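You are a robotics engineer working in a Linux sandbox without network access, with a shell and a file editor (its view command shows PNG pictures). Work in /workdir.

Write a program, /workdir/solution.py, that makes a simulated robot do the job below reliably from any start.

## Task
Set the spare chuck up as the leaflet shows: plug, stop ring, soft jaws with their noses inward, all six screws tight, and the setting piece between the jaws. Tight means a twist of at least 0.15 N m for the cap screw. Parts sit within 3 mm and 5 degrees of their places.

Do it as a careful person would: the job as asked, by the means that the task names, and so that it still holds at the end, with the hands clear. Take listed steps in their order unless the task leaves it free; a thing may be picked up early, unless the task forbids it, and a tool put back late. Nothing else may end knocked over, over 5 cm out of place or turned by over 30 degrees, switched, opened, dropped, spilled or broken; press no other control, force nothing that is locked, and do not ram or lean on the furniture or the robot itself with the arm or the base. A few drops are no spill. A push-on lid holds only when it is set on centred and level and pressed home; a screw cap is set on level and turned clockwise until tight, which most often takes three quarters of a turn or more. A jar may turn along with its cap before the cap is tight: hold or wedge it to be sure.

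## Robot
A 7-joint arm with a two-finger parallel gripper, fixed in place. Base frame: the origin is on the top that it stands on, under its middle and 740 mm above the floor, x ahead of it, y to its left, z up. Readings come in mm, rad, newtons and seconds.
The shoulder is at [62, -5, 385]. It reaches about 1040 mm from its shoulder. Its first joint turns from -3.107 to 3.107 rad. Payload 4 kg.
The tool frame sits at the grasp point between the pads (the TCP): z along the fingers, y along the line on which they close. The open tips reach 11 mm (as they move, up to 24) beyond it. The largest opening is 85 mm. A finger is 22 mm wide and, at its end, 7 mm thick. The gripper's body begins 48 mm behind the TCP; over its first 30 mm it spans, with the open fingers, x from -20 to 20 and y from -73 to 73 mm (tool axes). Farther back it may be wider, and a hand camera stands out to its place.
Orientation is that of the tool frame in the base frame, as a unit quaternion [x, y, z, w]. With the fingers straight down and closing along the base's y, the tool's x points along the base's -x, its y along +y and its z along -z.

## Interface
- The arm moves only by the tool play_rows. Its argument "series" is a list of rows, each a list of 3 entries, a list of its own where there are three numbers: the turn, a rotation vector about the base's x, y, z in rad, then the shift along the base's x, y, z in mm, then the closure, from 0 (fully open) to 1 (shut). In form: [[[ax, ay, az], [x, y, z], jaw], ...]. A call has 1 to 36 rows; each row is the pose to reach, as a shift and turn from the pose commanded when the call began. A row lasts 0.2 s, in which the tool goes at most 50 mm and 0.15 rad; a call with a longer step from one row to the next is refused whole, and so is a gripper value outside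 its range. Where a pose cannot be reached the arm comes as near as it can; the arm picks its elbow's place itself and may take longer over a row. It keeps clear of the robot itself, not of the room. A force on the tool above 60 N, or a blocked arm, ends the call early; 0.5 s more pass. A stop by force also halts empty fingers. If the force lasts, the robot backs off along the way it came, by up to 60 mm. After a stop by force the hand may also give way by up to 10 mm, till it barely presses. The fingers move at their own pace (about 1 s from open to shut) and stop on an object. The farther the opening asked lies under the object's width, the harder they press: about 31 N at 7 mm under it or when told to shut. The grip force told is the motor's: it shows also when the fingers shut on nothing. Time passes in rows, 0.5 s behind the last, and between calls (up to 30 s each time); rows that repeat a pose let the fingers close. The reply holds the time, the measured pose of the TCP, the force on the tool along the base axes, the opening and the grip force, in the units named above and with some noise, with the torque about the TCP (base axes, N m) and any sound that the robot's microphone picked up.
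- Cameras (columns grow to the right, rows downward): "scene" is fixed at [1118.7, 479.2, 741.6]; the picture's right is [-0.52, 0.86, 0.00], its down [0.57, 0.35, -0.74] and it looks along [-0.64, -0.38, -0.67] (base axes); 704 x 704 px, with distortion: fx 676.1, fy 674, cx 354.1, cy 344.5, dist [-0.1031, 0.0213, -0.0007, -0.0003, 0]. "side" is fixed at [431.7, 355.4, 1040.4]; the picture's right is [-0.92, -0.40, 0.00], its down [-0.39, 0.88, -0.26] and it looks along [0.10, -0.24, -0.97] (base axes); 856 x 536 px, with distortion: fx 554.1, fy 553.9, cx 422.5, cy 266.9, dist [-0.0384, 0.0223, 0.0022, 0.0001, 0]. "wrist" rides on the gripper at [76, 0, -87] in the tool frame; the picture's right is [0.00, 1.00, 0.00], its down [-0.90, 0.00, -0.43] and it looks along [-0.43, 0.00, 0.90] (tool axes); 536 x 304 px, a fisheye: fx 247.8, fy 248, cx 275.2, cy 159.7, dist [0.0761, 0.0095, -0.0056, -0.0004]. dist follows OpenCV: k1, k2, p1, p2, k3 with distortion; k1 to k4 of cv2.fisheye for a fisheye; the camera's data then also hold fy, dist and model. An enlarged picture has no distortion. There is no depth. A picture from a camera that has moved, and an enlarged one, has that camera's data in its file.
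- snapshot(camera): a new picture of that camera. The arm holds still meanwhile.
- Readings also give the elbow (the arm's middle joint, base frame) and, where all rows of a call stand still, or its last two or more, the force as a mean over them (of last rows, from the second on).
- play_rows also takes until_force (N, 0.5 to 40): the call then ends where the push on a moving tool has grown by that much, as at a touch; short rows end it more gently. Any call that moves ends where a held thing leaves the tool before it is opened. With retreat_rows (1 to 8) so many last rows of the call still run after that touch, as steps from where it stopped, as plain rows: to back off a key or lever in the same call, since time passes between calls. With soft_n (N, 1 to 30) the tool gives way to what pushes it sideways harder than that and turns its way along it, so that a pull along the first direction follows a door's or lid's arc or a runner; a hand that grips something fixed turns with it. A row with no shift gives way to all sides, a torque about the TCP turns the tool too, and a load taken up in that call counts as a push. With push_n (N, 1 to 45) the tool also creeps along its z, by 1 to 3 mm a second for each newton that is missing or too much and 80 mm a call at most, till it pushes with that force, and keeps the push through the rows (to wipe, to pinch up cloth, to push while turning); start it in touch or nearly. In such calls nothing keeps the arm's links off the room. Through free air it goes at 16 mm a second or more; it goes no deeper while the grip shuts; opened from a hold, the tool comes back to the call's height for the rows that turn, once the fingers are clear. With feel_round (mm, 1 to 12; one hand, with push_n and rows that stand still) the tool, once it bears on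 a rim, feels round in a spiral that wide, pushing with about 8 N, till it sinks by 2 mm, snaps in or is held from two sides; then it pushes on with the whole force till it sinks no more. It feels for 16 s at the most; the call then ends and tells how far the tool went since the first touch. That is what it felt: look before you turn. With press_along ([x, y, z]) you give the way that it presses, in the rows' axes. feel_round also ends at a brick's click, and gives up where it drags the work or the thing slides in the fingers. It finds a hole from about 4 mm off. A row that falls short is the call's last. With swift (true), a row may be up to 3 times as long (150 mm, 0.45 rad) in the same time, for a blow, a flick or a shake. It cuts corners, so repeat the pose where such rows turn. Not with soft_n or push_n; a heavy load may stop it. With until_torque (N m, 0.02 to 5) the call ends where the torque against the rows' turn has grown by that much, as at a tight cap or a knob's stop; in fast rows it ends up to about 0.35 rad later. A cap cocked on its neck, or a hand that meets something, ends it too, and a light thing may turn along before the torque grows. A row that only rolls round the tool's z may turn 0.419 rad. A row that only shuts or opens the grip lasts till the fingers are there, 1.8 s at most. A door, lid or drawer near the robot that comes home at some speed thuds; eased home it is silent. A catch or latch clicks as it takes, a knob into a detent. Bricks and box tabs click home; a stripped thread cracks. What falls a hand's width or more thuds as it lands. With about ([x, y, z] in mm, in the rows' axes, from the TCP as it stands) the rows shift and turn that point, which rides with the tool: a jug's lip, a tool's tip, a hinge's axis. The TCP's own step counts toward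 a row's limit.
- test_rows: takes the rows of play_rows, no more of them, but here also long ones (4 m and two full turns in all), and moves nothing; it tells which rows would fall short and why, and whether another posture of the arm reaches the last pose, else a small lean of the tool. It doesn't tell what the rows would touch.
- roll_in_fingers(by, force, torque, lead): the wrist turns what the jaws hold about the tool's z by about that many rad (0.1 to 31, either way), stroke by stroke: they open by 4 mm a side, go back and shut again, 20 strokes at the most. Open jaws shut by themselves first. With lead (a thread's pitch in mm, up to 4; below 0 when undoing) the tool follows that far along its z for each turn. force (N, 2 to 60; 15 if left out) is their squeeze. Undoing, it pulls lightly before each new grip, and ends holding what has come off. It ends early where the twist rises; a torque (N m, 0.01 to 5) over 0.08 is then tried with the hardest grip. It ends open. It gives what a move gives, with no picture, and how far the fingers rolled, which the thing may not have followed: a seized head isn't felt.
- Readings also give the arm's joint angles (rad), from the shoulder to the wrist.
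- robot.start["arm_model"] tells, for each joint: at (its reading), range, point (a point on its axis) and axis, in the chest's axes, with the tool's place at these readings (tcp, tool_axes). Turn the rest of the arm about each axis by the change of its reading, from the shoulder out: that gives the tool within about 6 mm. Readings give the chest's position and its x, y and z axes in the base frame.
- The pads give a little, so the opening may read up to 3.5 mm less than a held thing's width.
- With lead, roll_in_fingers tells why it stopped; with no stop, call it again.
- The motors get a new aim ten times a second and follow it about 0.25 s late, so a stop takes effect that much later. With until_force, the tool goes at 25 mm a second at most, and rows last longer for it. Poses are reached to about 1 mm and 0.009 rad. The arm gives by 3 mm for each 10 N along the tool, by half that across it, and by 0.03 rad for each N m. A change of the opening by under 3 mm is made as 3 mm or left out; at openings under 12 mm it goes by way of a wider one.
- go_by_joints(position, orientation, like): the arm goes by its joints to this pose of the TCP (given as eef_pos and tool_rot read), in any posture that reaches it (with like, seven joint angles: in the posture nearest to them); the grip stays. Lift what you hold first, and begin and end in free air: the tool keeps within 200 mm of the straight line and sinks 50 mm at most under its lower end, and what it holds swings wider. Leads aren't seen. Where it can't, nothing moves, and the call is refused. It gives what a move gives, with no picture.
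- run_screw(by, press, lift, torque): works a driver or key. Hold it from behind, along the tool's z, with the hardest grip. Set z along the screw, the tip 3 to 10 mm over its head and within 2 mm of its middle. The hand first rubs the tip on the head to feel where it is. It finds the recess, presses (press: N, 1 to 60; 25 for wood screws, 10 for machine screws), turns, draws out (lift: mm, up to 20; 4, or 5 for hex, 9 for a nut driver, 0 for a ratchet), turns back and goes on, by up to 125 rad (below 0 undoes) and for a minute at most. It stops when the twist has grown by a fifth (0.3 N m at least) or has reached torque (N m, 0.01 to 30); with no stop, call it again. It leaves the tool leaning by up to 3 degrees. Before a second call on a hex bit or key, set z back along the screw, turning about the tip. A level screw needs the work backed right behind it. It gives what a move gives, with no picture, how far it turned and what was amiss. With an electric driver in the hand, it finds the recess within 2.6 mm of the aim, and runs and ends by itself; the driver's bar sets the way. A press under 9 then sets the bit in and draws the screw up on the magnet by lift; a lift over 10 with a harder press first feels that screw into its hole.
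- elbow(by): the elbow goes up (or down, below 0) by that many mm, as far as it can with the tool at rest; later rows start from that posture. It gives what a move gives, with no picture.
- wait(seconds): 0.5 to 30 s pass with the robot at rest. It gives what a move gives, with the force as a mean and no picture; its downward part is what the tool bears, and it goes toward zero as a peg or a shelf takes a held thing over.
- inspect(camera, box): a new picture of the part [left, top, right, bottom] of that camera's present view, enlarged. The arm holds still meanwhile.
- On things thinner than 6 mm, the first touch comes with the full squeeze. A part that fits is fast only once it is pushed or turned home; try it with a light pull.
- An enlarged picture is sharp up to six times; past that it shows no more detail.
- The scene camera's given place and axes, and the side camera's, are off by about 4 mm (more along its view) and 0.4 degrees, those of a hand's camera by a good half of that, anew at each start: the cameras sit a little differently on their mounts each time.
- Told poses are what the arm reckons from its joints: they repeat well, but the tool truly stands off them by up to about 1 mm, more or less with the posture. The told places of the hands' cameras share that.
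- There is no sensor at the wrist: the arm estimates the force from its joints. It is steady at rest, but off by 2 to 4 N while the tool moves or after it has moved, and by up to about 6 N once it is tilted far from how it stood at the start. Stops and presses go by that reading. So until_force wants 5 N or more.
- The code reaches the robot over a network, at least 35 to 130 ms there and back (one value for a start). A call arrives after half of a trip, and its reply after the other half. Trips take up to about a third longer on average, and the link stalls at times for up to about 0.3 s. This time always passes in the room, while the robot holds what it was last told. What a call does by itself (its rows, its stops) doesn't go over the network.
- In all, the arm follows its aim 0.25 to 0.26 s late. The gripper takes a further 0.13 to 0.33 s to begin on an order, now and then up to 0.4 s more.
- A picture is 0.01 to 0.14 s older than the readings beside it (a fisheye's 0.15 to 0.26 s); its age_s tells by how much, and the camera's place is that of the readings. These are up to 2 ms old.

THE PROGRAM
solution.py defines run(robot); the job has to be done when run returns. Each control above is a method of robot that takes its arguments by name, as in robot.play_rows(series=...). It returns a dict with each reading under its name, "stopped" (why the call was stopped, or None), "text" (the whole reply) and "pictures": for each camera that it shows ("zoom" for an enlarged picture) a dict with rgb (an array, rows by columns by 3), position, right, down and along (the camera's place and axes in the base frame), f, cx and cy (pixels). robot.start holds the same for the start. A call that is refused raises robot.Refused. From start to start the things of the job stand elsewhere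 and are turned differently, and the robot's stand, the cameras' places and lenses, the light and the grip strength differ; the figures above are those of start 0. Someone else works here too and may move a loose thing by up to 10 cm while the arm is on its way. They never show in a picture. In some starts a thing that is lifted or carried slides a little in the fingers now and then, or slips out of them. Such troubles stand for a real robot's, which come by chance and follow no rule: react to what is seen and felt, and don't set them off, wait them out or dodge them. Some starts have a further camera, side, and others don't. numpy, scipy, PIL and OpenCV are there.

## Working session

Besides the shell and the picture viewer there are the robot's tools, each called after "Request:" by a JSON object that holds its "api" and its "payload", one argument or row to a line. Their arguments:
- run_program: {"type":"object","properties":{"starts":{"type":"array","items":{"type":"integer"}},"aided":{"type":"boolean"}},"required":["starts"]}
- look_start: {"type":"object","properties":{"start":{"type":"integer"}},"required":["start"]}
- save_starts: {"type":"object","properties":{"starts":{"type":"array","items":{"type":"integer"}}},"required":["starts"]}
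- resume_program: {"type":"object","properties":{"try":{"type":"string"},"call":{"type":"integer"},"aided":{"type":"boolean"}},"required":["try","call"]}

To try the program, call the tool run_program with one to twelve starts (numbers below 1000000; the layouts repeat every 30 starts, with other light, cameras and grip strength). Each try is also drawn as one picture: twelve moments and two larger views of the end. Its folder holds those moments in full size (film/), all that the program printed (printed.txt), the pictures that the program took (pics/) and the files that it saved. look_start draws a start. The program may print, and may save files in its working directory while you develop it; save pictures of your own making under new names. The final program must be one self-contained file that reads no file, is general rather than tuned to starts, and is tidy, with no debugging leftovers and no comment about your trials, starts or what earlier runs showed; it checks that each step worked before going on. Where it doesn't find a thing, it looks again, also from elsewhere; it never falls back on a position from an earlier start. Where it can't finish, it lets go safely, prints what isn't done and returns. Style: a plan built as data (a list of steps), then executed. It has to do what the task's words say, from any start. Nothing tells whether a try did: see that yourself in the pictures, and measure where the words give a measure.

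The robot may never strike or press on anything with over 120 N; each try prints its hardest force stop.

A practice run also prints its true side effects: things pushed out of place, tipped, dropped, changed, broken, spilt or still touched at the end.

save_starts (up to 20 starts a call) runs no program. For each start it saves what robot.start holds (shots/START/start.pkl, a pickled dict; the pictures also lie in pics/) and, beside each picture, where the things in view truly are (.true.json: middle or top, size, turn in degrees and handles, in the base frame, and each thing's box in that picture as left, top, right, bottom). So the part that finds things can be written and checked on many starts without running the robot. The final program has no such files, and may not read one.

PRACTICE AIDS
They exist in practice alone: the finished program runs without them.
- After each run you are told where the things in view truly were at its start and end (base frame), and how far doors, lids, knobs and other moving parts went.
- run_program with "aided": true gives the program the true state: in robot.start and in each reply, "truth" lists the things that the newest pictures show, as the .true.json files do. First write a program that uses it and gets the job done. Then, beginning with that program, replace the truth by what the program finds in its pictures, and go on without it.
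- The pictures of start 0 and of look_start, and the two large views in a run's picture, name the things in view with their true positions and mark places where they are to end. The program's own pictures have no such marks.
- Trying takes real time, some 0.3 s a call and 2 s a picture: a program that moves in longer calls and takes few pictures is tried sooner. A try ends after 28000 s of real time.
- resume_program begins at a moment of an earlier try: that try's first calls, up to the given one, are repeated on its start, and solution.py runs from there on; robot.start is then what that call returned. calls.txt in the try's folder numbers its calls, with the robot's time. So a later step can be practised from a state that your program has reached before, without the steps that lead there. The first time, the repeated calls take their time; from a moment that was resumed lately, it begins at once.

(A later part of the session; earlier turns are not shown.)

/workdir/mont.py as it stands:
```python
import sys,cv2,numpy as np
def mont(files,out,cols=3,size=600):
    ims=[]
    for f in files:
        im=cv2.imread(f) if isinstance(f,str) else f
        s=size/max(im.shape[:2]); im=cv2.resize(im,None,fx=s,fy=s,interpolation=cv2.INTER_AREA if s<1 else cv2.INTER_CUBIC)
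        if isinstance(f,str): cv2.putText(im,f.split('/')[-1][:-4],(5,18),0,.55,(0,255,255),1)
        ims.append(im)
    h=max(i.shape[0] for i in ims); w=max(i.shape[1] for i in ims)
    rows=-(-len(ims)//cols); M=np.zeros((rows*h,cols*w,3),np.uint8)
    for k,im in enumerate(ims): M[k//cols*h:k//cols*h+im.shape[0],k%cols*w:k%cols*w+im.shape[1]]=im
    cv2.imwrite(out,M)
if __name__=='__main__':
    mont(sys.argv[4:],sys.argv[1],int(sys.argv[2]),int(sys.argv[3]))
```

```bash
cd /workdir; cat > base0.py <<'E'
import numpy as np, pickle
from scipy.spatial.transform import Rotation as Ro
DOWN=np.diag([-1.,1,-1])
def rz(a): return Ro.from_rotvec([0,0,a]).as_matrix()
def ry(a): return Ro.from_rotvec([0,a,0]).as_matrix()
def toolR(yaw,tilt=0): return rz(np.radians(yaw))@DOWN@ry(np.radians(tilt))
class Arm:
    def __init__(s,robot):
        s.robot=robot; s.r=robot.start; s.jaw=0; s.log=[]
        w=robot.start['pictures']['wrist']; s.w=w
        R=s.R; s.mR=R.T@np.array([w['right'],w['down'],w['along']]).T; s.mp=R.T@(w['position']-s.p)
    @property
    def p(s): return np.array(s.r['eef_pos'],float)
    @property
    def R(s): return Ro.from_quat(s.r['tool_rot']).as_matrix()
    def call(s,name,**k):
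        s.r=getattr(s.robot,name)(**k); return s.r
    def rows(s,rv,d,jaw=None,step=40,still=0,**k):
        if jaw is not None: s.jaw=jaw
        rv=np.array(rv,float);d=np.array(d,float)
        n=max(1,int(np.ceil(max(np.linalg.norm(d)/step,np.linalg.norm(rv)/.14))))
        m=-(-n//(36-still)); n=-(-n//m)
        for j in range(m):
            ser=[[(rv/m*i/n).tolist(),(d/m*i/n).tolist(),s.jaw] for i in range(1,n+1)]
            s.call('play_rows',series=ser+[ser[-1]]*still,**k)
            if s.r['stopped']: print('STOP',s.r['stopped']); break
        return s.r
    def go(s,p,R=None,**k):
        rv=np.zeros(3) if R is None else Ro.from_matrix(R@s.R.T).as_rotvec()
        return s.rows(rv,np.array(p)-s.p,**k)
    def spin(s,deg): return s.rows([0,0,np.radians(deg)],[0,0,0])
    def grip(s,w,n=1):
        s.jaw=float(np.clip(1-w/85,0,1)); return s.call('play_rows',series=[[[0,0,0],[0,0,0],s.jaw]]*n)
    def look(s,pt,half,tag):
        c=s.mR.T@(s.R.T@(np.array(pt,float)-s.p)-s.mp)
        th=np.arctan2(np.hypot(c[0],c[1]),c[2]);k=s.w['dist']
        td=th*(1+k[0]*th**2+k[1]*th**4+k[2]*th**6+k[3]*th**8)
        u=s.w['cx']+s.w['f']*td*c[0]/np.hypot(c[0],c[1]);v=s.w['cy']+s.w['fy']*td*c[1]/np.hypot(c[0],c[1])
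        h=s.w['f']*half/np.linalg.norm(c)
        box=[int(u-h),int(v-h),int(u+h),int(v+h)]
        try: r=s.robot.inspect(camera='wrist',box=box)
        except s.robot.Refused as e:
            print('refused',box,e); box=[max(box[0],0),max(box[1],0),min(box[2],536),min(box[3],304)]
            r=s.robot.inspect(camera='wrist',box=box)
        s.log.append(dict(tag=tag,box=box,pic=r['pictures']['zoom'],read={k:v for k,v in s.r.items() if k not in('pictures',)},keys=list(r.keys())))
        return r
    def save(s): pickle.dump(s.log,open('log.pkl','wb'))
E
cat base0.py > solution.py; cat >> solution.py <<'E'
def run(robot):
    a=Arm(robot)
    C=np.array([500,-10,60.])
    def view(pt,yaw,tilt,h,half,tag,off=25):
        R=toolR(yaw,tilt); p=np.array(pt,float)-R@np.array([off,0,h])
        a.go(p,R,still=2); print(tag,yaw,tilt,np.round(p),a.p,a.r['joint angles'],a.r.get('force'))
        a.look(pt,half,tag)
    a.go([500,50,260],toolR(-50))
    for yaw in (-50,-110,-170,-230,-290):
        view(C,yaw,0,110,105,'chuck')
    for yaw in (-230,-170,-110):
        view(C,yaw,0,55,105,'chuck')
    view(C,-170,-25,80,105,'chuck',0)
    view(C,-170,25,80,105,'chuck',0)
    a.look(C,40,'bore')
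    a.go([620,20,200],toolR(-170))
    view([718,111,20],-170,0,70,45,'jaw')
    view([718,111,20],-100,0,70,45,'jaw')
    view([754,25,20],-100,0,70,45,'jaw')
    view([754,25,20],-170,0,70,45,'jaw')
    view([823,75,15],-175,-25,70,40,'plug',0)
    view([865,-51,15],-183,-25,70,40,'ring',0)
    a.go([500,50,260],toolR(-170))
    view([305,115,30],-160,0,120,70,'screws')
    view([305,115,30],-90,0,120,70,'screws')
    view([320,-50,80],-90,0,120,70,'key')
    view([320,-50,80],-180,0,120,70,'key')
    view([207,50,30],-160,20,170,50,'piece',0)
    a.look([100,50,30],200,'stand')
    a.save()
E
```

```text
(no output)
```

Request:
{"api": "run_program", "payload": {
  "starts": [0]
}}

```text
start 0: the program ran to its end; ended at 63 s after 58 calls; force stops 0; side effects: none; picture: runs/004_start0/film.png
truly, at the start (base frame, mm): bore plug middle [823.0, 75.0, 15.0], turned 31.0 degrees; stop ring middle [865.0, -51.0, 8.0], turned -35.0 degrees; setting piece middle [207.0, 50.0, 20.0], turned -21.0 degrees; soft jaw middle [718.0, 111.0, 14.0], turned -165.0 degrees; soft jaw middle [754.0, 25.0, 14.0], turned 96.0 degrees; soft jaw middle [708.0, -164.0, 14.0], turned 11.0 degrees; cap screw middle [337.0, 133.0, 23.0], turned 0.0 degrees; cap screw middle [305.0, 133.0, 23.0], turned 0.0 degrees; cap screw middle [273.0, 133.0, 23.0], turned 0.0 degrees; cap screw middle [337.0, 97.0, 23.0], turned 0.0 degrees; cap screw middle [305.0, 97.0, 23.0], turned 0.0 degrees; cap screw middle [273.0, 97.0, 23.0], turned 0.0 degrees; t-handle hex key middle [320.0, -50.0, 64.0], turned 180.0 degrees
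truly, at the end (base frame, mm): bore plug middle [823.0, 75.0, 15.0], turned 31.0 degrees; stop ring middle [865.0, -51.0, 8.0], turned -35.0 degrees; setting piece middle [207.0, 50.0, 20.0], turned -21.0 degrees; soft jaw middle [718.0, 111.0, 14.0], turned -165.0 degrees; soft jaw middle [754.0, 25.0, 14.0], turned 96.0 degrees; soft jaw middle [708.0, -164.0, 14.0], turned 11.0 degrees; cap screw middle [337.0, 133.0, 23.0], turned 0.0 degrees; cap screw middle [305.0, 133.0, 23.0], turned 0.0 degrees; cap screw middle [273.0, 133.0, 23.0], turned 0.0 degrees; cap screw middle [337.0, 97.0, 23.0], turned 0.0 degrees; cap screw middle [305.0, 97.0, 23.0], turned 0.0 degrees; cap screw middle [273.0, 97.0, 23.0], turned 0.0 degrees; t-handle hex key middle [320.0, -50.0, 64.0], turned 180.0 degrees; leaflet middle [410.0, -316.0, 133.0], turned -176.0 degrees; jaw blank carton middle [60.0, -355.0, 42.0], turned 175.0 degrees
, 237] -17 is not a number from 0 to 304
chuck -290 0 [509.  13. 170.] [508.1  13.9 170. ] [0.696, 0.894, 1.107, 1.85, -0.942, 1.035, -1.115] [-1.7, -0.5, -0.3]
refused [146, -17, 401, 237] -17 is not a number from 0 to 304
chuck -230 0 [484.   9. 115.] [484.4   8.9 115.2] [0.531, 0.845, 0.782, 1.953, -0.901, 0.74, -0.07] [0.0, -0.8, -0.7]
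refused [102, -39, 446, 304] -39 is not a number from 0 to 304
chuck -170 0 [475. -14. 115.] [475.4 -14.1 115.3] [0.309, 0.75, 0.506, 1.981, -0.66, 0.576, 0.826] [-0.9, 0.6, -0.2]
refused [103, -38, 446, 304] -38 is not a number from 0 to 304
chuck -110 0 [491. -33. 115.] [491.4 -34.5 114.5] [0.082, 0.733, 0.239, 1.916, -0.319, 0.525, 1.597] [-0.5, 0.0, -0.8]
refused [100, -41, 446, 304] -41 is not a number from 0 to 304
chuck -170 -25 [533.  -4. 133.] [532.7  -3.5 132.5] [0.33, 1.077, 0.628, 1.248, -0.422, 1.403, 0.48] [0.6, -0.3, 1.0]
chuck -170 25 [467. -16. 133.] [467.  -16.3 133.2] [-0.702, 0.806, -0.784, 2.386, -0.876, -0.492, 1.281] [-1.7, -0.5, -1.1]
jaw -170 0 [693. 107.  90.] [693.7 106.7  90.3] [0.41, 1.168, 0.602, 1.042, -0.623, 1.096, 0.346] [-1.3, 0.1, 0.2]
jaw -100 0 [714.  86.  90.] [713.8  86.7  89.6] [0.272, 1.173, 0.377, 0.934, -0.391, 1.096, 1.466] [-1.7, -0.7, 0.3]
jaw -100 0 [750.   0.  90.] [ 7.492e+02 -3.000e-01  9.010e+01] [0.106, 1.255, 0.361, 0.724, -0.367, 1.21, 1.539] [-1.1, -0.6, -0.1]
jaw -170 0 [729.  21.  90.] [729.9  21.2  90.2] [0.229, 1.222, 0.567, 0.874, -0.579, 1.169, 0.41] [-1.5, -0.6, -0.1]
plug -175 -25 [852.  78.  78.] [760.2  36.2  86.8] [0.066, 1.532, 0.641, 0.04, -0.632, 1.684, 0.11] [0.0, -1.2, 0.2]
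refused [161, -16, 290, 111] -16 is not a number from 0 to 304
ring -183 -25 [895. -53.  78.] [760.8  35.3  86.8] [0.065, 1.534, 0.641, 0.037, -0.632, 1.686, 0.11] [-0.4, -0.7, 0.0]
refused [382, -30, 492, 78] -30 is not a number from 0 to 304
screws -160 0 [282. 106. 150.] [281.6 106.4 149.8] [0.794, 0.459, 0.45, 2.494, -0.684, 0.302, 0.62] [-0.6, -0.7, 0.4]
screws -90 0 [305.  90. 150.] [305.1  89.9 149.7] [0.452, 0.45, 0.14, 2.442, -0.241, 0.265, 1.482] [-1.1, -1.0, 0.3]
key -90 0 [320. -75. 200.] [319.7 -75.5 200.4] [-0.162, 0.291, 0.152, 2.363, -0.094, 0.489, 1.96] [-0.8, -0.8, -1.1]
key -180 0 [295. -50. 200.] [295.6 -49.1 200.2] [0.264, 0.269, 0.581, 2.459, -0.33, 0.478, 0.595] [-1.0, -0.8, 0.7]
piece -160 20 [152.  30. 190.] [281.6 -41.6 198.9] [0.176, 0.22, 0.456, 2.525, -0.286, 0.403, 0.564] [1.2, -0.4, -0.4]
refused [74, 114, 340, 379] 379 is not a number from 0 to 304
```

```bash
cd /workdir; R=$(ls -d runs/* | tail -1); echo $R; ls $R; cat $R/printed.txt; python3 mont.py tmp/a.png 5 400 $R/pics/*zoom.png
```

```text
runs/004_start0
calls.txt
film
film.png
log.pkl
pics
printed.txt
solution.py
chuck -50 0 [516. -29. 170.] [516.6 -28.8 169.5] [-0.058, 0.651, 0.012, 1.789, -0.012, 0.703, 2.346] [-0.7, -0.5, 0.4]
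refused [146, -17, 401, 238] -17 is not a number from 0 to 304
chuck -110 0 [491. -33. 170.] [491.7 -33.6 170.1] [0.122, 0.621, 0.295, 1.883, -0.272, 0.677, 1.557] [-0.2, -0.2, 0.1]
refused [146, -17, 401, 237] -17 is not a number from 0 to 304
chuck -170 0 [475. -14. 170.] [475.6 -13.8 170.5] [0.368, 0.639, 0.585, 1.95, -0.527, 0.709, 0.712] [-0.7, -0.3, -0.3]
refused [147, -16, 402, 237] -16 is not a number from 0 to 304
chuck -230 0 [484.   9. 170.] [483.7   9.3 169.5] [0.583, 0.737, 0.857, 1.93, -0.754, 0.834, -0.182] [-1.1, -1.5, 0.4]
refused [146, -17, 402, 237] -17 is not a number from 0 to 304
chuck -290 0 [509.  13. 170.] [508.1  13.9 170. ] [0.696, 0.894, 1.107, 1.85, -0.942, 1.035, -1.115] [-1.7, -0.5, -0.3]
refused [146, -17, 401, 237] -17 is not a number from 0 to 304
chuck -230 0 [484.   9. 115.] [484.4   8.9 115.2] [0.531, 0.845, 0.782, 1.953, -0.901, 0.74, -0.07] [0.0, -0.8, -0.7]
refused [102, -39, 446, 304] -39 is not a number from 0 to 304
chuck -170 0 [475. -14. 115.] [475.4 -14.1 115.3] [0.309, 0.75, 0.506, 1.981, -0.66, 0.576, 0.826] [-0.9, 0.6, -0.2]
refused [103, -38, 446, 304] -38 is not a number from 0 to 304
chuck -110 0 [491. -33. 115.] [491.4 -34.5 114.5] [0.082, 0.733, 0.239, 1.916, -0.319, 0.525, 1.597] [-0.5, 0.0, -0.8]
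refused [100, -41, 446, 304] -41 is not a number from 0 to 304
chuck -170 -25 [533.  -4. 133.] [532.7  -3.5 132.5] [0.33, 1.077, 0.628, 1.248, -0.422, 1.403, 0.48] [0.6, -0.3, 1.0]
chuck -170 25 [467. -16. 133.] [467.  -16.3 133.2] [-0.702, 0.806, -0.784, 2.386, -0.876, -0.492, 1.281] [-1.7, -0.5, -1.1]
jaw -170 0 [693. 107.  90.] [693.7 106.7  90.3] [0.41, 1.168, 0.602, 1.042, -0.623, 1.096, 0.346] [-1.3, 0.1, 0.2]
jaw -100 0 [714.  86.  90.] [713.8  86.7  89.6] [0.272, 1.173, 0.377, 0.934, -0.391, 1.096, 1.466] [-1.7, -0.7, 0.3]
jaw -100 0 [750.   0.  90.] [ 7.492e+02 -3.000e-01  9.010e+01] [0.106, 1.255, 0.361, 0.724, -0.367, 1.21, 1.539] [-1.1, -0.6, -0.1]
jaw -170 0 [729.  21.  90.] [729.9  21.2  90.2] [0.229, 1.222, 0.567, 0.874, -0.579, 1.169, 0.41] [-1.5, -0.6, -0.1]
plug -175 -25 [852.  78.  78.] [760.2  36.2  86.8] [0.066, 1.532, 0.641, 0.04, -0.632, 1.684, 0.11] [0.0, -1.2, 0.2]
refused [161, -16, 290, 111] -16 is not a number from 0 to 304
ring -183 -25 [895. -53.  78.] [760.8  35.3  86.8] [0.065, 1.534, 0.641, 0.037, -0.632, 1.686, 0.11] [-0.4, -0.7, 0.0]
refused [382, -30, 492, 78] -30 is not a number from 0 to 304
screws -160 0 [282. 106. 150.] [281.6 106.4 149.8] [0.794, 0.459, 0.45, 2.494, -0.684, 0.302, 0.62] [-0.6, -0.7, 0.4]
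screws -90 0 [305.  90. 150.] [305.1  89.9 149.7] [0.452, 0.45, 0.14, 2.442, -0.241, 0.265, 1.482] [-1.1, -1.0, 0.3]
key -90 0 [320. -75. 200.] [319.7 -75.5 200.4] [-0.162, 0.291, 0.152, 2.363, -0.094, 0.489, 1.96] [-0.8, -0.8, -1.1]
key -180 0 [295. -50. 200.] [295.6 -49.1 200.2] [0.264, 0.269, 0.581, 2.459, -0.33, 0.478, 0.595] [-1.0, -0.8, 0.7]
piece -160 20 [152.  30. 190.] [281.6 -41.6 198.9] [0.176, 0.22, 0.456, 2.525, -0.286, 0.403, 0.564] [1.2, -0.4, -0.4]
refused [74, 114, 340, 379] 379 is not a number from 0 to 304
```

View /workdir/tmp/a.png

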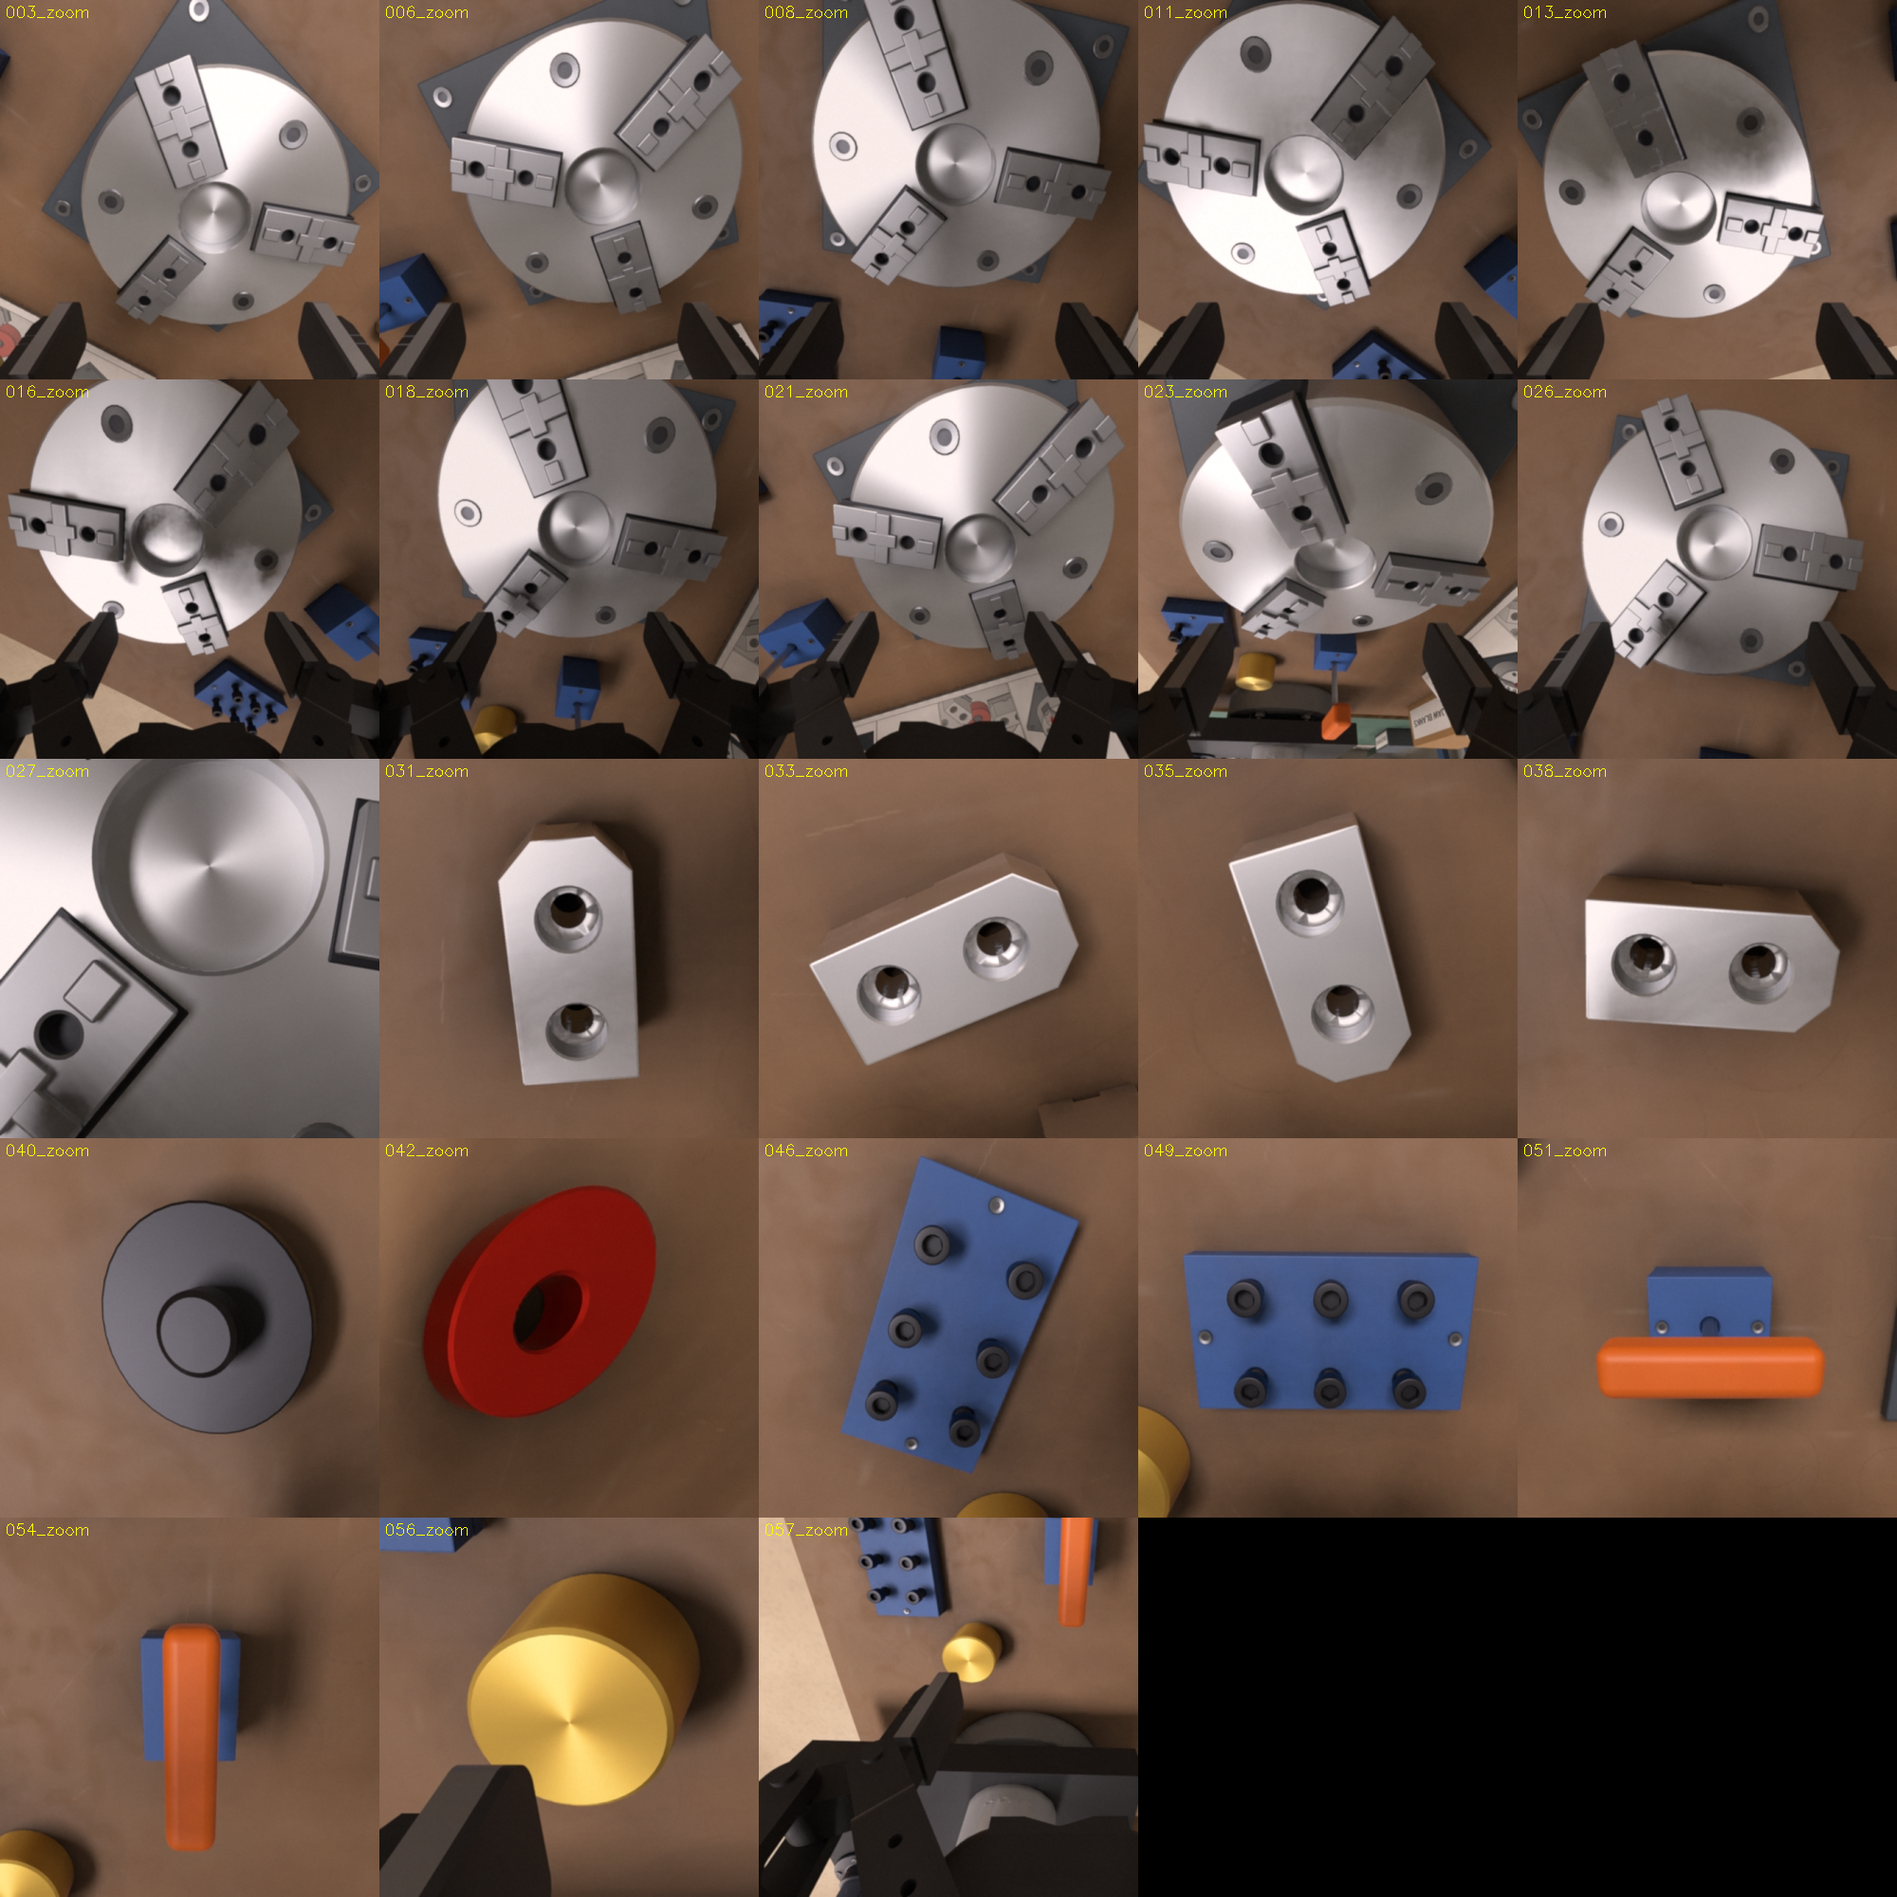

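```bash
cd /workdir; cat > dev.py <<'E'
import pickle,numpy as np,cv2
from scipy.spatial.transform import Rotation as Ro
from scipy.optimize import least_squares
np.set_printoptions(precision=3,suppress=True,linewidth=160)
def camR(p): 
    M=np.array([p['right'],p['down'],p['along']]).T; u,_,v=np.linalg.svd(M); return u@v
def cam(p,m=np.zeros(6)):
    R=camR(p); return R@Ro.from_rotvec(m[3:]).as_matrix(), np.array(p['position'])+R@m[:3]
def proj(p,X,m=np.zeros(6),h=0.):
    R,t=cam(p,m); c=(np.asarray(X,float)-t)@R
    return c[...,:2]/c[...,2:]*p['f']+[p['cx']-h,p['cy']-h]
def back(p,uv,z,m=np.zeros(6),h=0.):
    R,t=cam(p,m); uv=np.asarray(uv,float)
    d=np.concatenate([(uv-[p['cx']-h,p['cy']-h])/p['f'],np.ones(uv.shape[:-1]+(1,))],-1)@R.T
    return t+d*((z-t[2])/d[...,2:])
def ortho(p,c,yaw,half,res,m=np.zeros(6),h=0.,grid=5):
    g=np.arange(-half,half+1e-6,res); U,V=np.meshgrid(g,-g)
    X=np.stack([U,V,0*U],-1)@Ro.from_rotvec([0,0,yaw]).as_matrix().T+c
    uv=proj(p,X,m,h).astype(np.float32)
    im=cv2.remap(p['rgb'],uv[...,0],uv[...,1],cv2.INTER_CUBIC)[:,:,::-1].copy()
    if grid:
        for k in np.arange(-(half//grid)*grid,half+.1,grid):
            i=int(round((k+half)/res))
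            for l in np.arange(-(half//grid)*grid,half+.1,grid):
                j=int(round((l+half)/res)); cv2.circle(im,(i,j),1 if (k or l) else 3,(0,255,0),-1)
    return im
E
cat > m1.py <<'E'
from dev import *
L=pickle.load(open('runs/004_start0/log.pkl','rb'))
print(L[0]['keys'])
ch=[l['pic'] for l in L if l['tag']=='chuck']
obs=[]
for p in ch:
    g=cv2.cvtColor(p['rgb'],cv2.COLOR_RGB2GRAY)
    n,lab,st,ce=cv2.connectedComponentsWithStats((g<50).astype(np.uint8))
    pts=[]
    for i in range(1,n):
        if 60<st[i,4]<1200 and st[i,4]>0.6*st[i,2]*st[i,3] and .5<st[i,2]/st[i,3]<2:
            X=back(p,ce[i],70)
            if np.hypot(X[0]-500,X[1]+10)<95: pts.append((X,ce[i]))
    obs.append(pts); print(np.array([x[:2] for x,_ in pts]).round(1).tolist())
def holes(v):
    return np.array([[v[0]+r*np.cos(v[3]+k*2*np.pi/3),v[1]+r*np.sin(v[3]+k*2*np.pi/3),v[2]] for k in range(3) for r in v[4:6]])
def res(v):
    H=holes(v);o=[]
    for p,pts in zip(ch,obs):
        for X,uv in pts:
            Y=back(p,uv,v[2],v[6:]); d=H-Y; o.append(d[np.argmin(np.linalg.norm(d,axis=1))][:2])
    return np.concatenate(o+[v[6:9]*.05,v[9:]*20])
s=least_squares(res,[500,0,70,-np.pi/2,45,72,0,0,0,0,0,0],loss='soft_l1',f_scale=.5)
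print(s.x,np.degrees(s.x[3]),s.fun[:-6].std()); print(s.fun.round(1))
E
python3 m1.py
```

```text
['stopped', 'text', '1.73 times; it has an f, cx and cy of its own', 'pictures']
[[564.3, 13.0], [522.2, -59.8], [522.2, -89.5], [578.3, -43.6]]
[[563.3, 13.4], [453.2, 28.6], [479.0, 13.7], [579.1, -42.9], [521.0, -59.5], [521.0, -89.2]]
[[580.1, -42.9], [562.8, 15.3], [520.9, -57.9], [520.9, -87.4], [478.9, 14.9], [453.2, 29.7], [464.1, -42.6], [462.6, -73.2]]
[[521.1, -86.5], [521.1, -56.8], [458.0, -85.3], [563.4, 16.4], [478.9, 16.4], [453.6, 30.9]]
[[445.7, -87.9], [522.7, -86.6], [463.5, -43.8], [522.6, -57.1], [579.5, -44.3], [480.8, 16.3], [455.3, 30.8], [565.0, 15.6]]
[[521.1, -87.7], [521.1, -57.4], [465.0, -82.6], [564.4, 17.2], [462.9, -44.7], [478.2, 17.5], [451.8, 32.9]]
[[580.1, -43.8], [563.1, 15.2], [520.0, -59.8], [519.8, -90.2], [450.5, 30.2], [463.2, -43.3]]
[[564.6, 12.4], [452.2, 28.0], [478.5, 12.8], [579.7, -43.8], [521.4, -62.2], [462.6, -43.5], [521.3, -92.9]]
[[582.2, 29.1], [578.6, -43.6], [555.7, 13.8], [511.9, -61.6], [512.0, -92.4]]
[[580.3, -43.3], [565.3, 15.0], [522.8, -58.2], [522.8, -87.9], [480.4, 15.9], [454.5, 30.7], [463.5, -43.0], [450.8, -75.2]]
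[504.838 -10.738  59.343  -1.984 -13.303  13.392   3.382 -15.986 170.495   0.415  -0.249   0.32 ] -113.67546865029051 3.6976280468108507
[  4.5   2.1  -2.3  -2.5  -0.3   1.9   1.2  -0.8   4.7   2.2   3.8  -0.9  -0.4   4.5   1.7   0.6  -0.6  -2.6   1.2   1.5  -0.2   0.8   3.2  -0.6  -0.4  -3.7
   1.7   1.1  -0.9   3.    2.4  -1.3  -0.1   0.    1.9   4.8   2.1   1.8  -0.4  -4.5   5.4   6.    3.6  -1.6  -0.8   2.2   2.3  -1.4   8.4   8.2  -0.6   4.3
  -0.2  -0.1  -2.9  -3.   -1.9   0.5  -2.9   2.6   0.4  -1.5   3.8  -0.5   4.6  -4.5   6.3  -0.3  -1.3  -0.1  10.7  -5.4   0.6   4.2  -0.2  -2.4  -2.   -0.4
   6.8  -3.8   8.3   4.9  -1.2  -1.7  -2.4  -4.6   3.4   0.1  -5.8   2.7   5.2  -1.5   4.8   8.3  -5.5   3.1  -4.4   3.   -3.4  -6.9   4.2  -1.1  -4.4  -9.2
  -0.5   0.   -0.5   0.   -0.5   0.   -0.5   0.   -0.5  -0.   -9.9   3.9 -11.8  -2.7  -3.1   3.   -2.    5.2  -1.9  -5.    0.1  -7.1   1.5  -0.    3.2   2.1
   0.2  -0.8   8.5   8.3  -5.    6.4]
```

```bash
cd /workdir; sed -i 's/if np.hypot(X\[0\]-500,X\[1\]+10)<95/if np.hypot(X[0]-521,X[1]+9)<88 and abs((np.degrees(np.arctan2(X[1]+9,X[0]-521))+30)%120-60)<8/; s/\[500,0,70,-np.pi/[521,-9,65,-np.pi/; s/,45,72,/,49,79,/' m1.py; cat >> m1.py <<'E'
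v=s.x;m=v[6:]
from mont import mont
mont([ortho(ch[k],v[:3]+[0,0,dz],0,110,.25,m,grid=10) for k,dz in ((9,0),(9,-8))],'tmp/a.png',2,881)
E
python3 m1.py | tail -8
```

```text
[[590.9, 27.4], [564.6, 12.4], [452.2, 28.0], [478.5, 12.8], [521.4, -62.2], [521.3, -92.9]]
[[582.2, 29.1], [555.7, 13.8], [512.0, -92.4]]
[[591.1, 29.9], [565.3, 15.0], [522.8, -58.2], [522.8, -87.9], [480.4, 15.9], [454.5, 30.7]]
[520.846  -9.714  78.524  -1.573  45.908  73.81   -0.005   0.751   2.499   0.001   0.002   0.001] -90.13617609429262 0.2692032311773915
[ 0.4  0.1  0.4  0.2  0.3  0.1  0.2  0.1 -0.1 -0.  -0.  -0.1  0.3 -0.2  0.1 -0.1  0.   0.  -0.   0.1 -0.2 -0.3 -0.1 -0.7 -0.4 -0.2 -0.5 -0.3 -0.4 -0.1 -0.3
 -0.   0.2 -0.1  0.3 -0.2  0.3 -0.   0.3 -0.5  0.5 -0.3  0.2 -0.   0.  -0.1  0.2 -0.1  0.  -0.5  0.  -0.2  0.2  0.1  0.1  0.1 -0.2  0.1 -0.2  0.  -0.2  0.1
 -0.1  0.2 -0.3  0.1 -0.1 -0.1  1.4  0.5  0.  -0.3 -0.2  0.1 -0.   0.3  0.   0.2 -0.   0.5  0.   0.4 -0.1  0.2 -0.2  0.2 -0.1  0.3 -0.1  0.7 -0.  -0.2 -0.1
 -0.1 -0.3  0.2 -0.   0.2 -0.   0.2 -0.1  0.  -0.1  0.1 -0.  -0.5  0.1 -0.3 -0.   0.   0.1  0.   0.   0. ]
```

View /workdir/tmp/a.png

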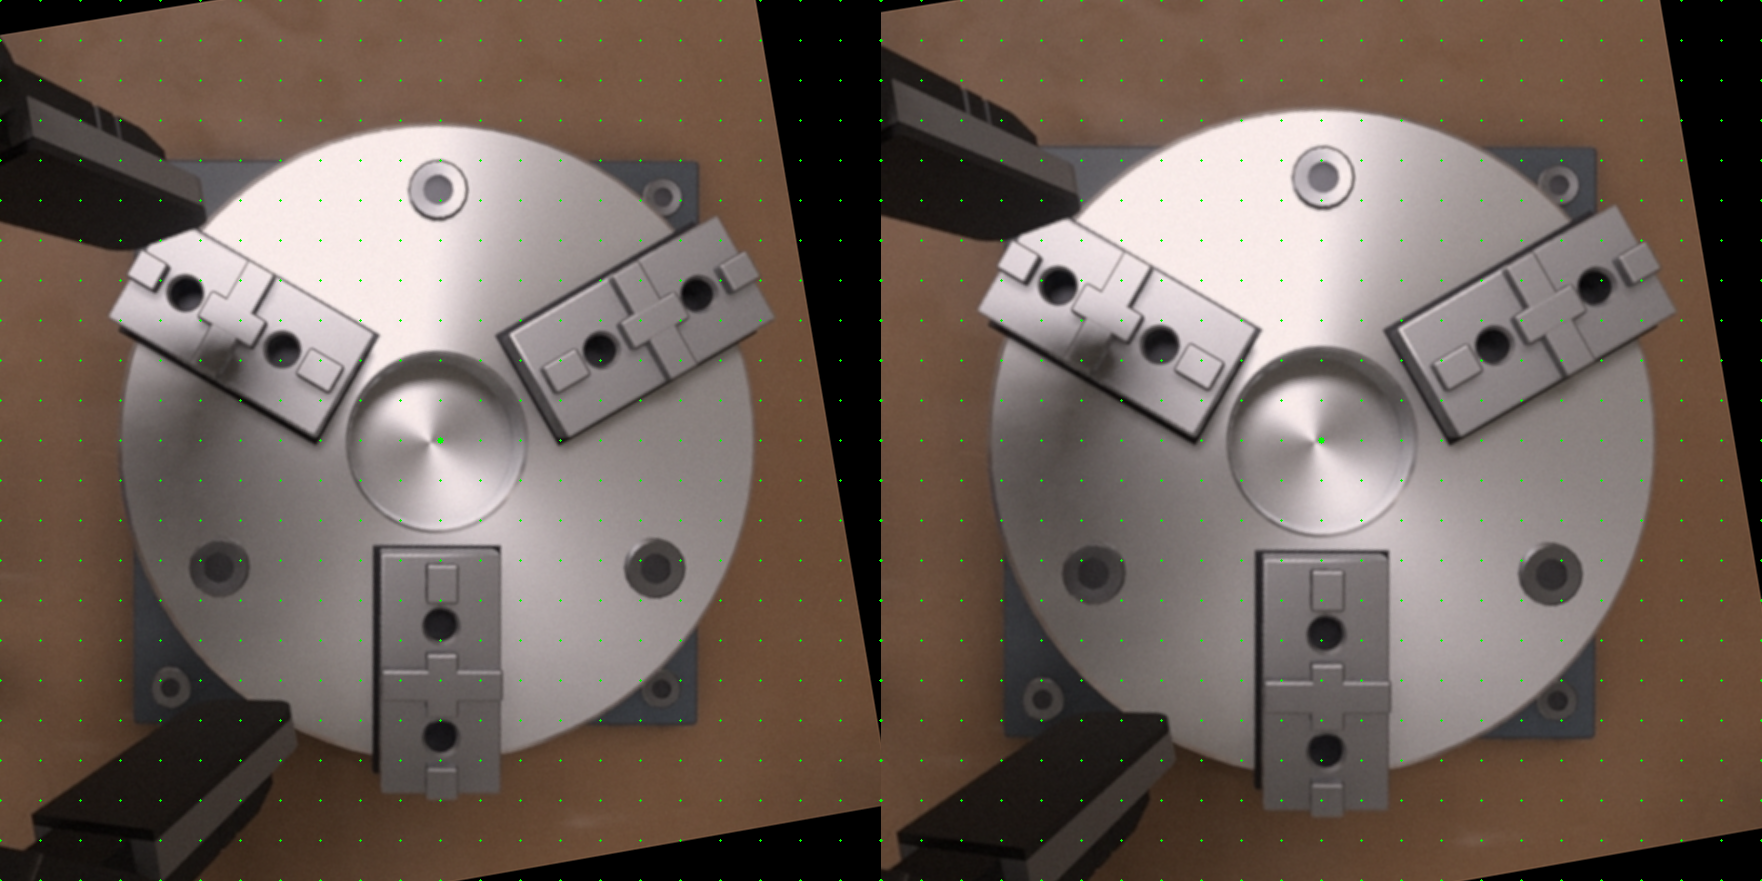

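```bash
cd /workdir; cat >> dev.py <<'E'
def circ(c,r,n=36,a0=0,a1=2*np.pi):
    a=np.linspace(a0,a1,n,endpoint=False); return np.c_[c[0]+r*np.cos(a),c[1]+r*np.sin(a),0*a+c[2]],np.c_[-np.sin(a),np.cos(a),0*a]
def seg(a,b,n=8):
    a=np.array(a,float);b=np.array(b,float);s=(np.arange(n)+1)/(n+1); return a+s[:,None]*(b-a),np.tile((b-a)/np.linalg.norm(b-a),(n,1))
def cat(l): return np.vstack([x[0] for x in l]),np.vstack([x[1] for x in l])
def place(e,x,y,yaw):
    R=Ro.from_rotvec([0,0,yaw]).as_matrix(); return e[0]@R.T+[x,y,0],e[1]@R.T
def match(p,P,T,m,rng,h):
    if 'g' not in p: p['g']=cv2.GaussianBlur(np.sqrt(p['rgb'].astype(np.float32))*16,(0,0),.8)
    uv=proj(p,P,m,h); t=proj(p,P+T*.1,m,h)-uv; t/=np.linalg.norm(t,axis=1)[:,None]; n=np.c_[-t[:,1],t[:,0]]
    sc=p['f']/np.linalg.norm(P.mean(0)-p['position']); k=max(4,int(rng*sc*2)); s=np.arange(-k,k+1)*.5
    prof=0
    for d in (-1.5,0,1.5):
        q=(uv[:,None]+s[None,:,None]*n[:,None]+d*t[:,None]).astype(np.float32); prof=prof+cv2.remap(p['g'],q[...,0],q[...,1],cv2.INTER_LINEAR,borderMode=cv2.BORDER_REPLICATE)/3
    g=np.linalg.norm(prof[:,2:]-prof[:,:-2],axis=2)/1.73; i=np.argmax(g,1); ok=(i>0)&(i<g.shape[1]-1); i=np.clip(i,1,g.shape[1]-2); r=np.arange(len(i))
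    a,b,c=g[r,i-1],g[r,i],g[r,i+1]; off=s[i+1]+.25*(a-c)/np.minimum(a-2*b+c,-1e-6)
    ok&=(b>3)&(uv>3).all(1)&(uv<532).all(1)
    return uv+off[:,None]*n,n,ok,sc
def bundle(pics,model,v,mfun,h=0.,rngs=(2,1.5,1,.8,.8),prior=lambda v:[]):
    v=np.array(v,float)
    for rng in rngs:
        M=[match(p,*model(v,j),mfun(v,j),rng,h) for j,p in enumerate(pics)]
        def res(v): return np.concatenate([(((proj(p,model(v,j)[0],mfun(v,j),h)-q)*n).sum(1)/sc)[ok] for j,(p,(q,n,ok,sc)) in enumerate(zip(pics,M))]+[prior(v)])
        s=least_squares(res,v,loss='cauchy',f_scale=.2,x_scale='jac'); v=s.x
    print('n',len(s.fun),'med',np.median(abs(s.fun)).round(3)); return v
def draw(p,P,m,h=0.,k=1.5):
    im=cv2.resize(p['rgb'][:,:,::-1],None,fx=k,fy=k,interpolation=cv2.INTER_CUBIC)
    for u in (proj(p,P,m,h)+.5)*k-.5: cv2.circle(im,tuple(int(x) for x in np.round(u)),1,(0,255,0),-1)
    return im
E
cat > m2.py <<'E'
from dev import *
from mont import mont
L=pickle.load(open('runs/004_start0/log.pkl','rb'))
ch=[l['pic'] for l in L if l['tag'] in('chuck','bore')]
names='x y yaw zm r1 r2 rh zf rb R w ro rbolt rr'.split()
def model(v,j):
    x,y,yaw,zm,r1,r2,rh,zf,rb,R,w,ro,rbolt,rr=v[:14]
    one=cat([circ([r1,0,zm],rh,20),circ([r2,0,zm],rh,20),seg([30,w,zm],[56,w,zm]),seg([30,-w,zm],[56,-w,zm]),seg([66,w,zm],[87,w,zm]),seg([66,-w,zm],[87,-w,zm]),seg([ro,5,zm],[ro,15,zm],4),seg([ro,-5,zm],[ro,-15,zm],4),
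      circ([0,0,zf],R,20,.35,2.094-.35),circ([0,0,zf],rb,20,0,2.094),circ([-rbolt,0,zf+.5],rr,16)])
    return cat([place(one,x,y,yaw+k*2*np.pi/3) for k in range(3)])
v0=[520.8,-9.7,-np.pi/2,78.5,46,74,4.5,70,23.5,82,15,88,65,4,0,.75,2.5,0.001,.002,.001]
for h in (0,.5):
    v=bundle(ch,model,v0,lambda v,j:v[14:20],h)
    print(dict(zip(names,v.round(2).tolist())),v[14:17],np.degrees(v[17:]))
# free camera per view: residual offsets
def mf(w,j): 
    R=camR(ch[j]); return w[14:20]+np.r_[R.T@w[20+3*j:23+3*j],0,0,0]
w=bundle(ch,model,np.r_[v,np.zeros(3*len(ch))],mf,.5,(1,.8),lambda w:w[20:]*.2)
print(dict(zip(names,w.round(2).tolist())),w[14:17],np.degrees(w[17:20])); print(w[20:].reshape(-1,3).T.round(2))
pickle.dump(w[14:20],open('tmp/m.pkl','wb'))
mont([draw(ch[j],model(w,j)[0],mf(w,j),.5) for j in (6,8)],'tmp/a.png',2,804)
E
python3 m2.py
```

```text
n 3403 med 0.158
{'x': 520.93, 'y': -9.98, 'yaw': -1.57, 'zm': 78.93, 'r1': 45.54, 'r2': 73.35, 'rh': 3.97, 'zf': 70.96, 'rb': 23.86, 'R': 82.65, 'w': 14.91, 'ro': 87.67, 'rbolt': 65.83, 'rr': 3.81} [-0.002  0.548  2.451] [-0.015  0.122  0.064]
n 3401 med 0.156
{'x': 520.92, 'y': -9.99, 'yaw': -1.57, 'zm': 78.9, 'r1': 45.54, 'r2': 73.35, 'rh': 3.96, 'zf': 70.96, 'rb': 23.9, 'R': 82.64, 'w': 14.91, 'ro': 87.68, 'rbolt': 65.82, 'rr': 3.81} [-0.166  0.426  2.51 ] [0.017 0.105 0.07 ]
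n 3487 med 0.106
{'x': 520.83, 'y': -9.98, 'yaw': -1.57, 'zm': 79.0, 'r1': 45.33, 'r2': 73.02, 'rh': 3.93, 'zf': 71.14, 'rb': 23.73, 'R': 82.15, 'w': 14.81, 'ro': 87.19, 'rbolt': 65.43, 'rr': 3.8} [-0.182  0.611  3.431] [0.102 0.111 0.071]
[[ 0.14  0.04 -0.3   0.3  -0.01 -0.09  0.06 -0.04 -0.05 -0.07  0.02]
 [ 0.07 -0.08 -0.17 -0.1  -0.1  -0.05  0.19  0.34 -0.21  0.08  0.04]
 [ 0.06 -0.41 -0.11 -0.33  0.13  0.27  0.23  0.41  0.1   0.12 -0.74]]
```

View /workdir/tmp/a.png

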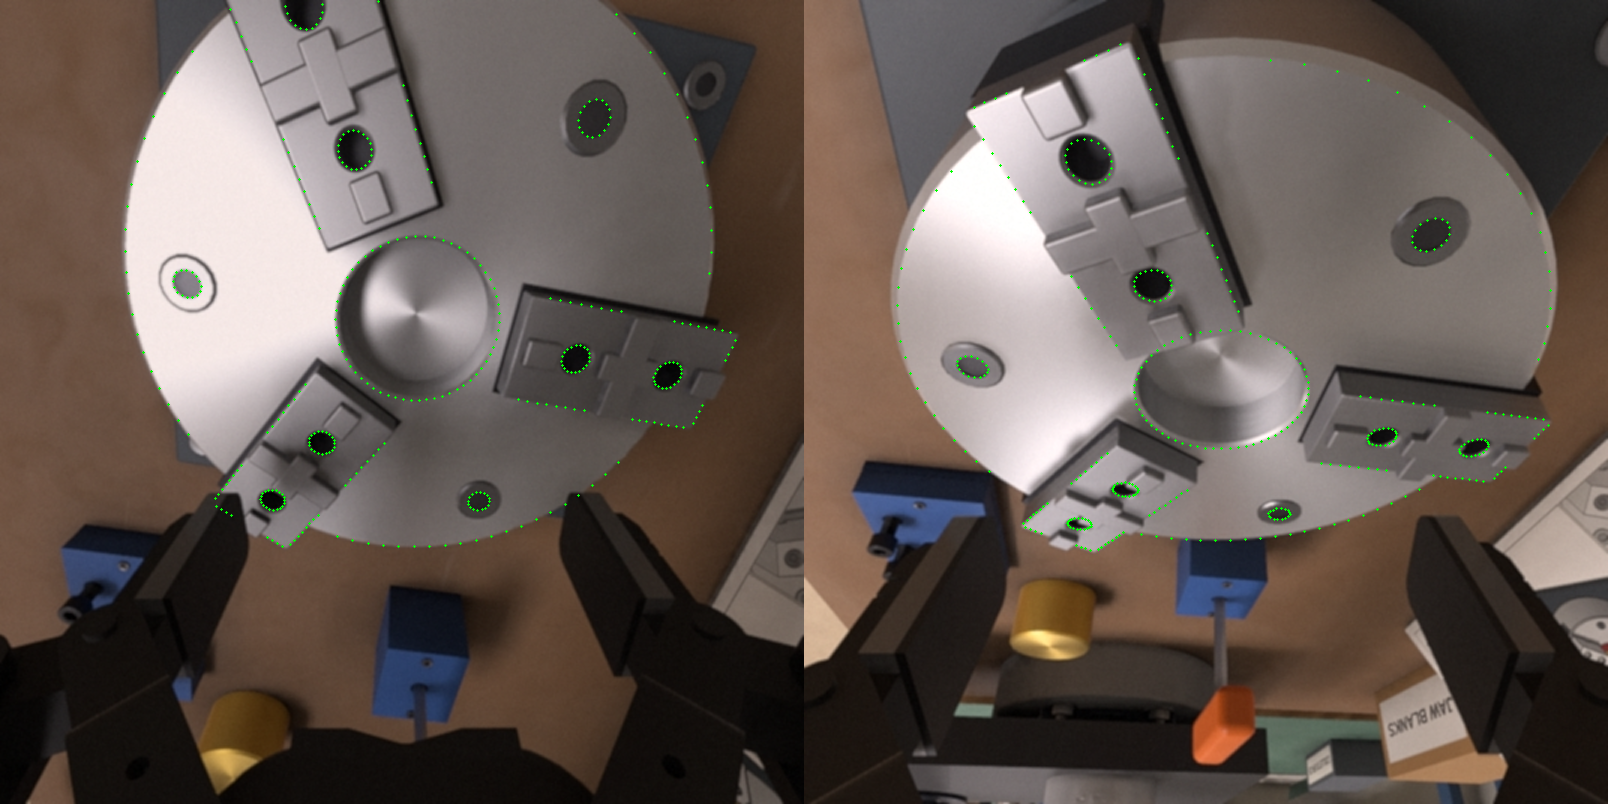

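```bash
cd /workdir; cat > m3.py <<'E'
from dev import *
from mont import mont
L=pickle.load(open('runs/004_start0/log.pkl','rb'))
m=np.array([-0.166,0.426,2.51,*np.radians([0.017,0.105,0.07])])
G=lambda t:[l['pic'] for l in L if l['tag']==t]
J=G('jaw')
ims=[ortho(J[0],np.array([718,111,28.]),np.radians(-165),35,.1,m,.5),ortho(J[2],np.array([754,25,28.]),np.radians(96),35,.1,m,.5),
 ortho(G('plug')[0],np.array([823,75,16.]),0,35,.1,m,.5),ortho(G('ring')[0],np.array([865,-51,16.]),0,35,.1,m,.5),
 ortho(G('screws')[1],np.array([305,115,39.]),0,70,.2,m,.5,10),ortho(G('key')[0],np.array([320,-50,40.]),0,70,.2,m,.5,10)]
mont(ims,'tmp/a.png',3,660)
def model(v,j):
    z,h1,h2,rh,cx,cy=v[:6]
    x,y,yaw,dz=v[6+4*j:10+4*j]; z=28+dz
    pts=[[30,-15,z],[30,15,z],[cx,15,z],[-30,cy,z],[-30,-cy,z],[cx,-15,z]]
    return place(cat([seg(pts[i],pts[(i+1)%6],14) for i in range(6)]+[circ([h1,0,z],rh,24),circ([h2,0,z],rh,24)]),x,y,yaw)
v=bundle(J,model,[28,-12.5,15.5,7.3,-22,7]+[718,111,np.radians(-165),0]*2+[754,25,np.radians(96),0]*2,lambda v,j:m,.5)
print(v[:6]);print(v[6:].reshape(-1,4))
E
python3 m3.py
```

```text
n 506 med 0.04
[ 28.    -12.073  16.131   7.855 -22.018   6.999]
[[718.503 111.053  -2.892  -0.666]
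 [718.565 110.71   -2.891  -0.874]
 [754.525  24.617   1.67   -1.128]
 [753.917  24.787   1.672  -1.591]]
```

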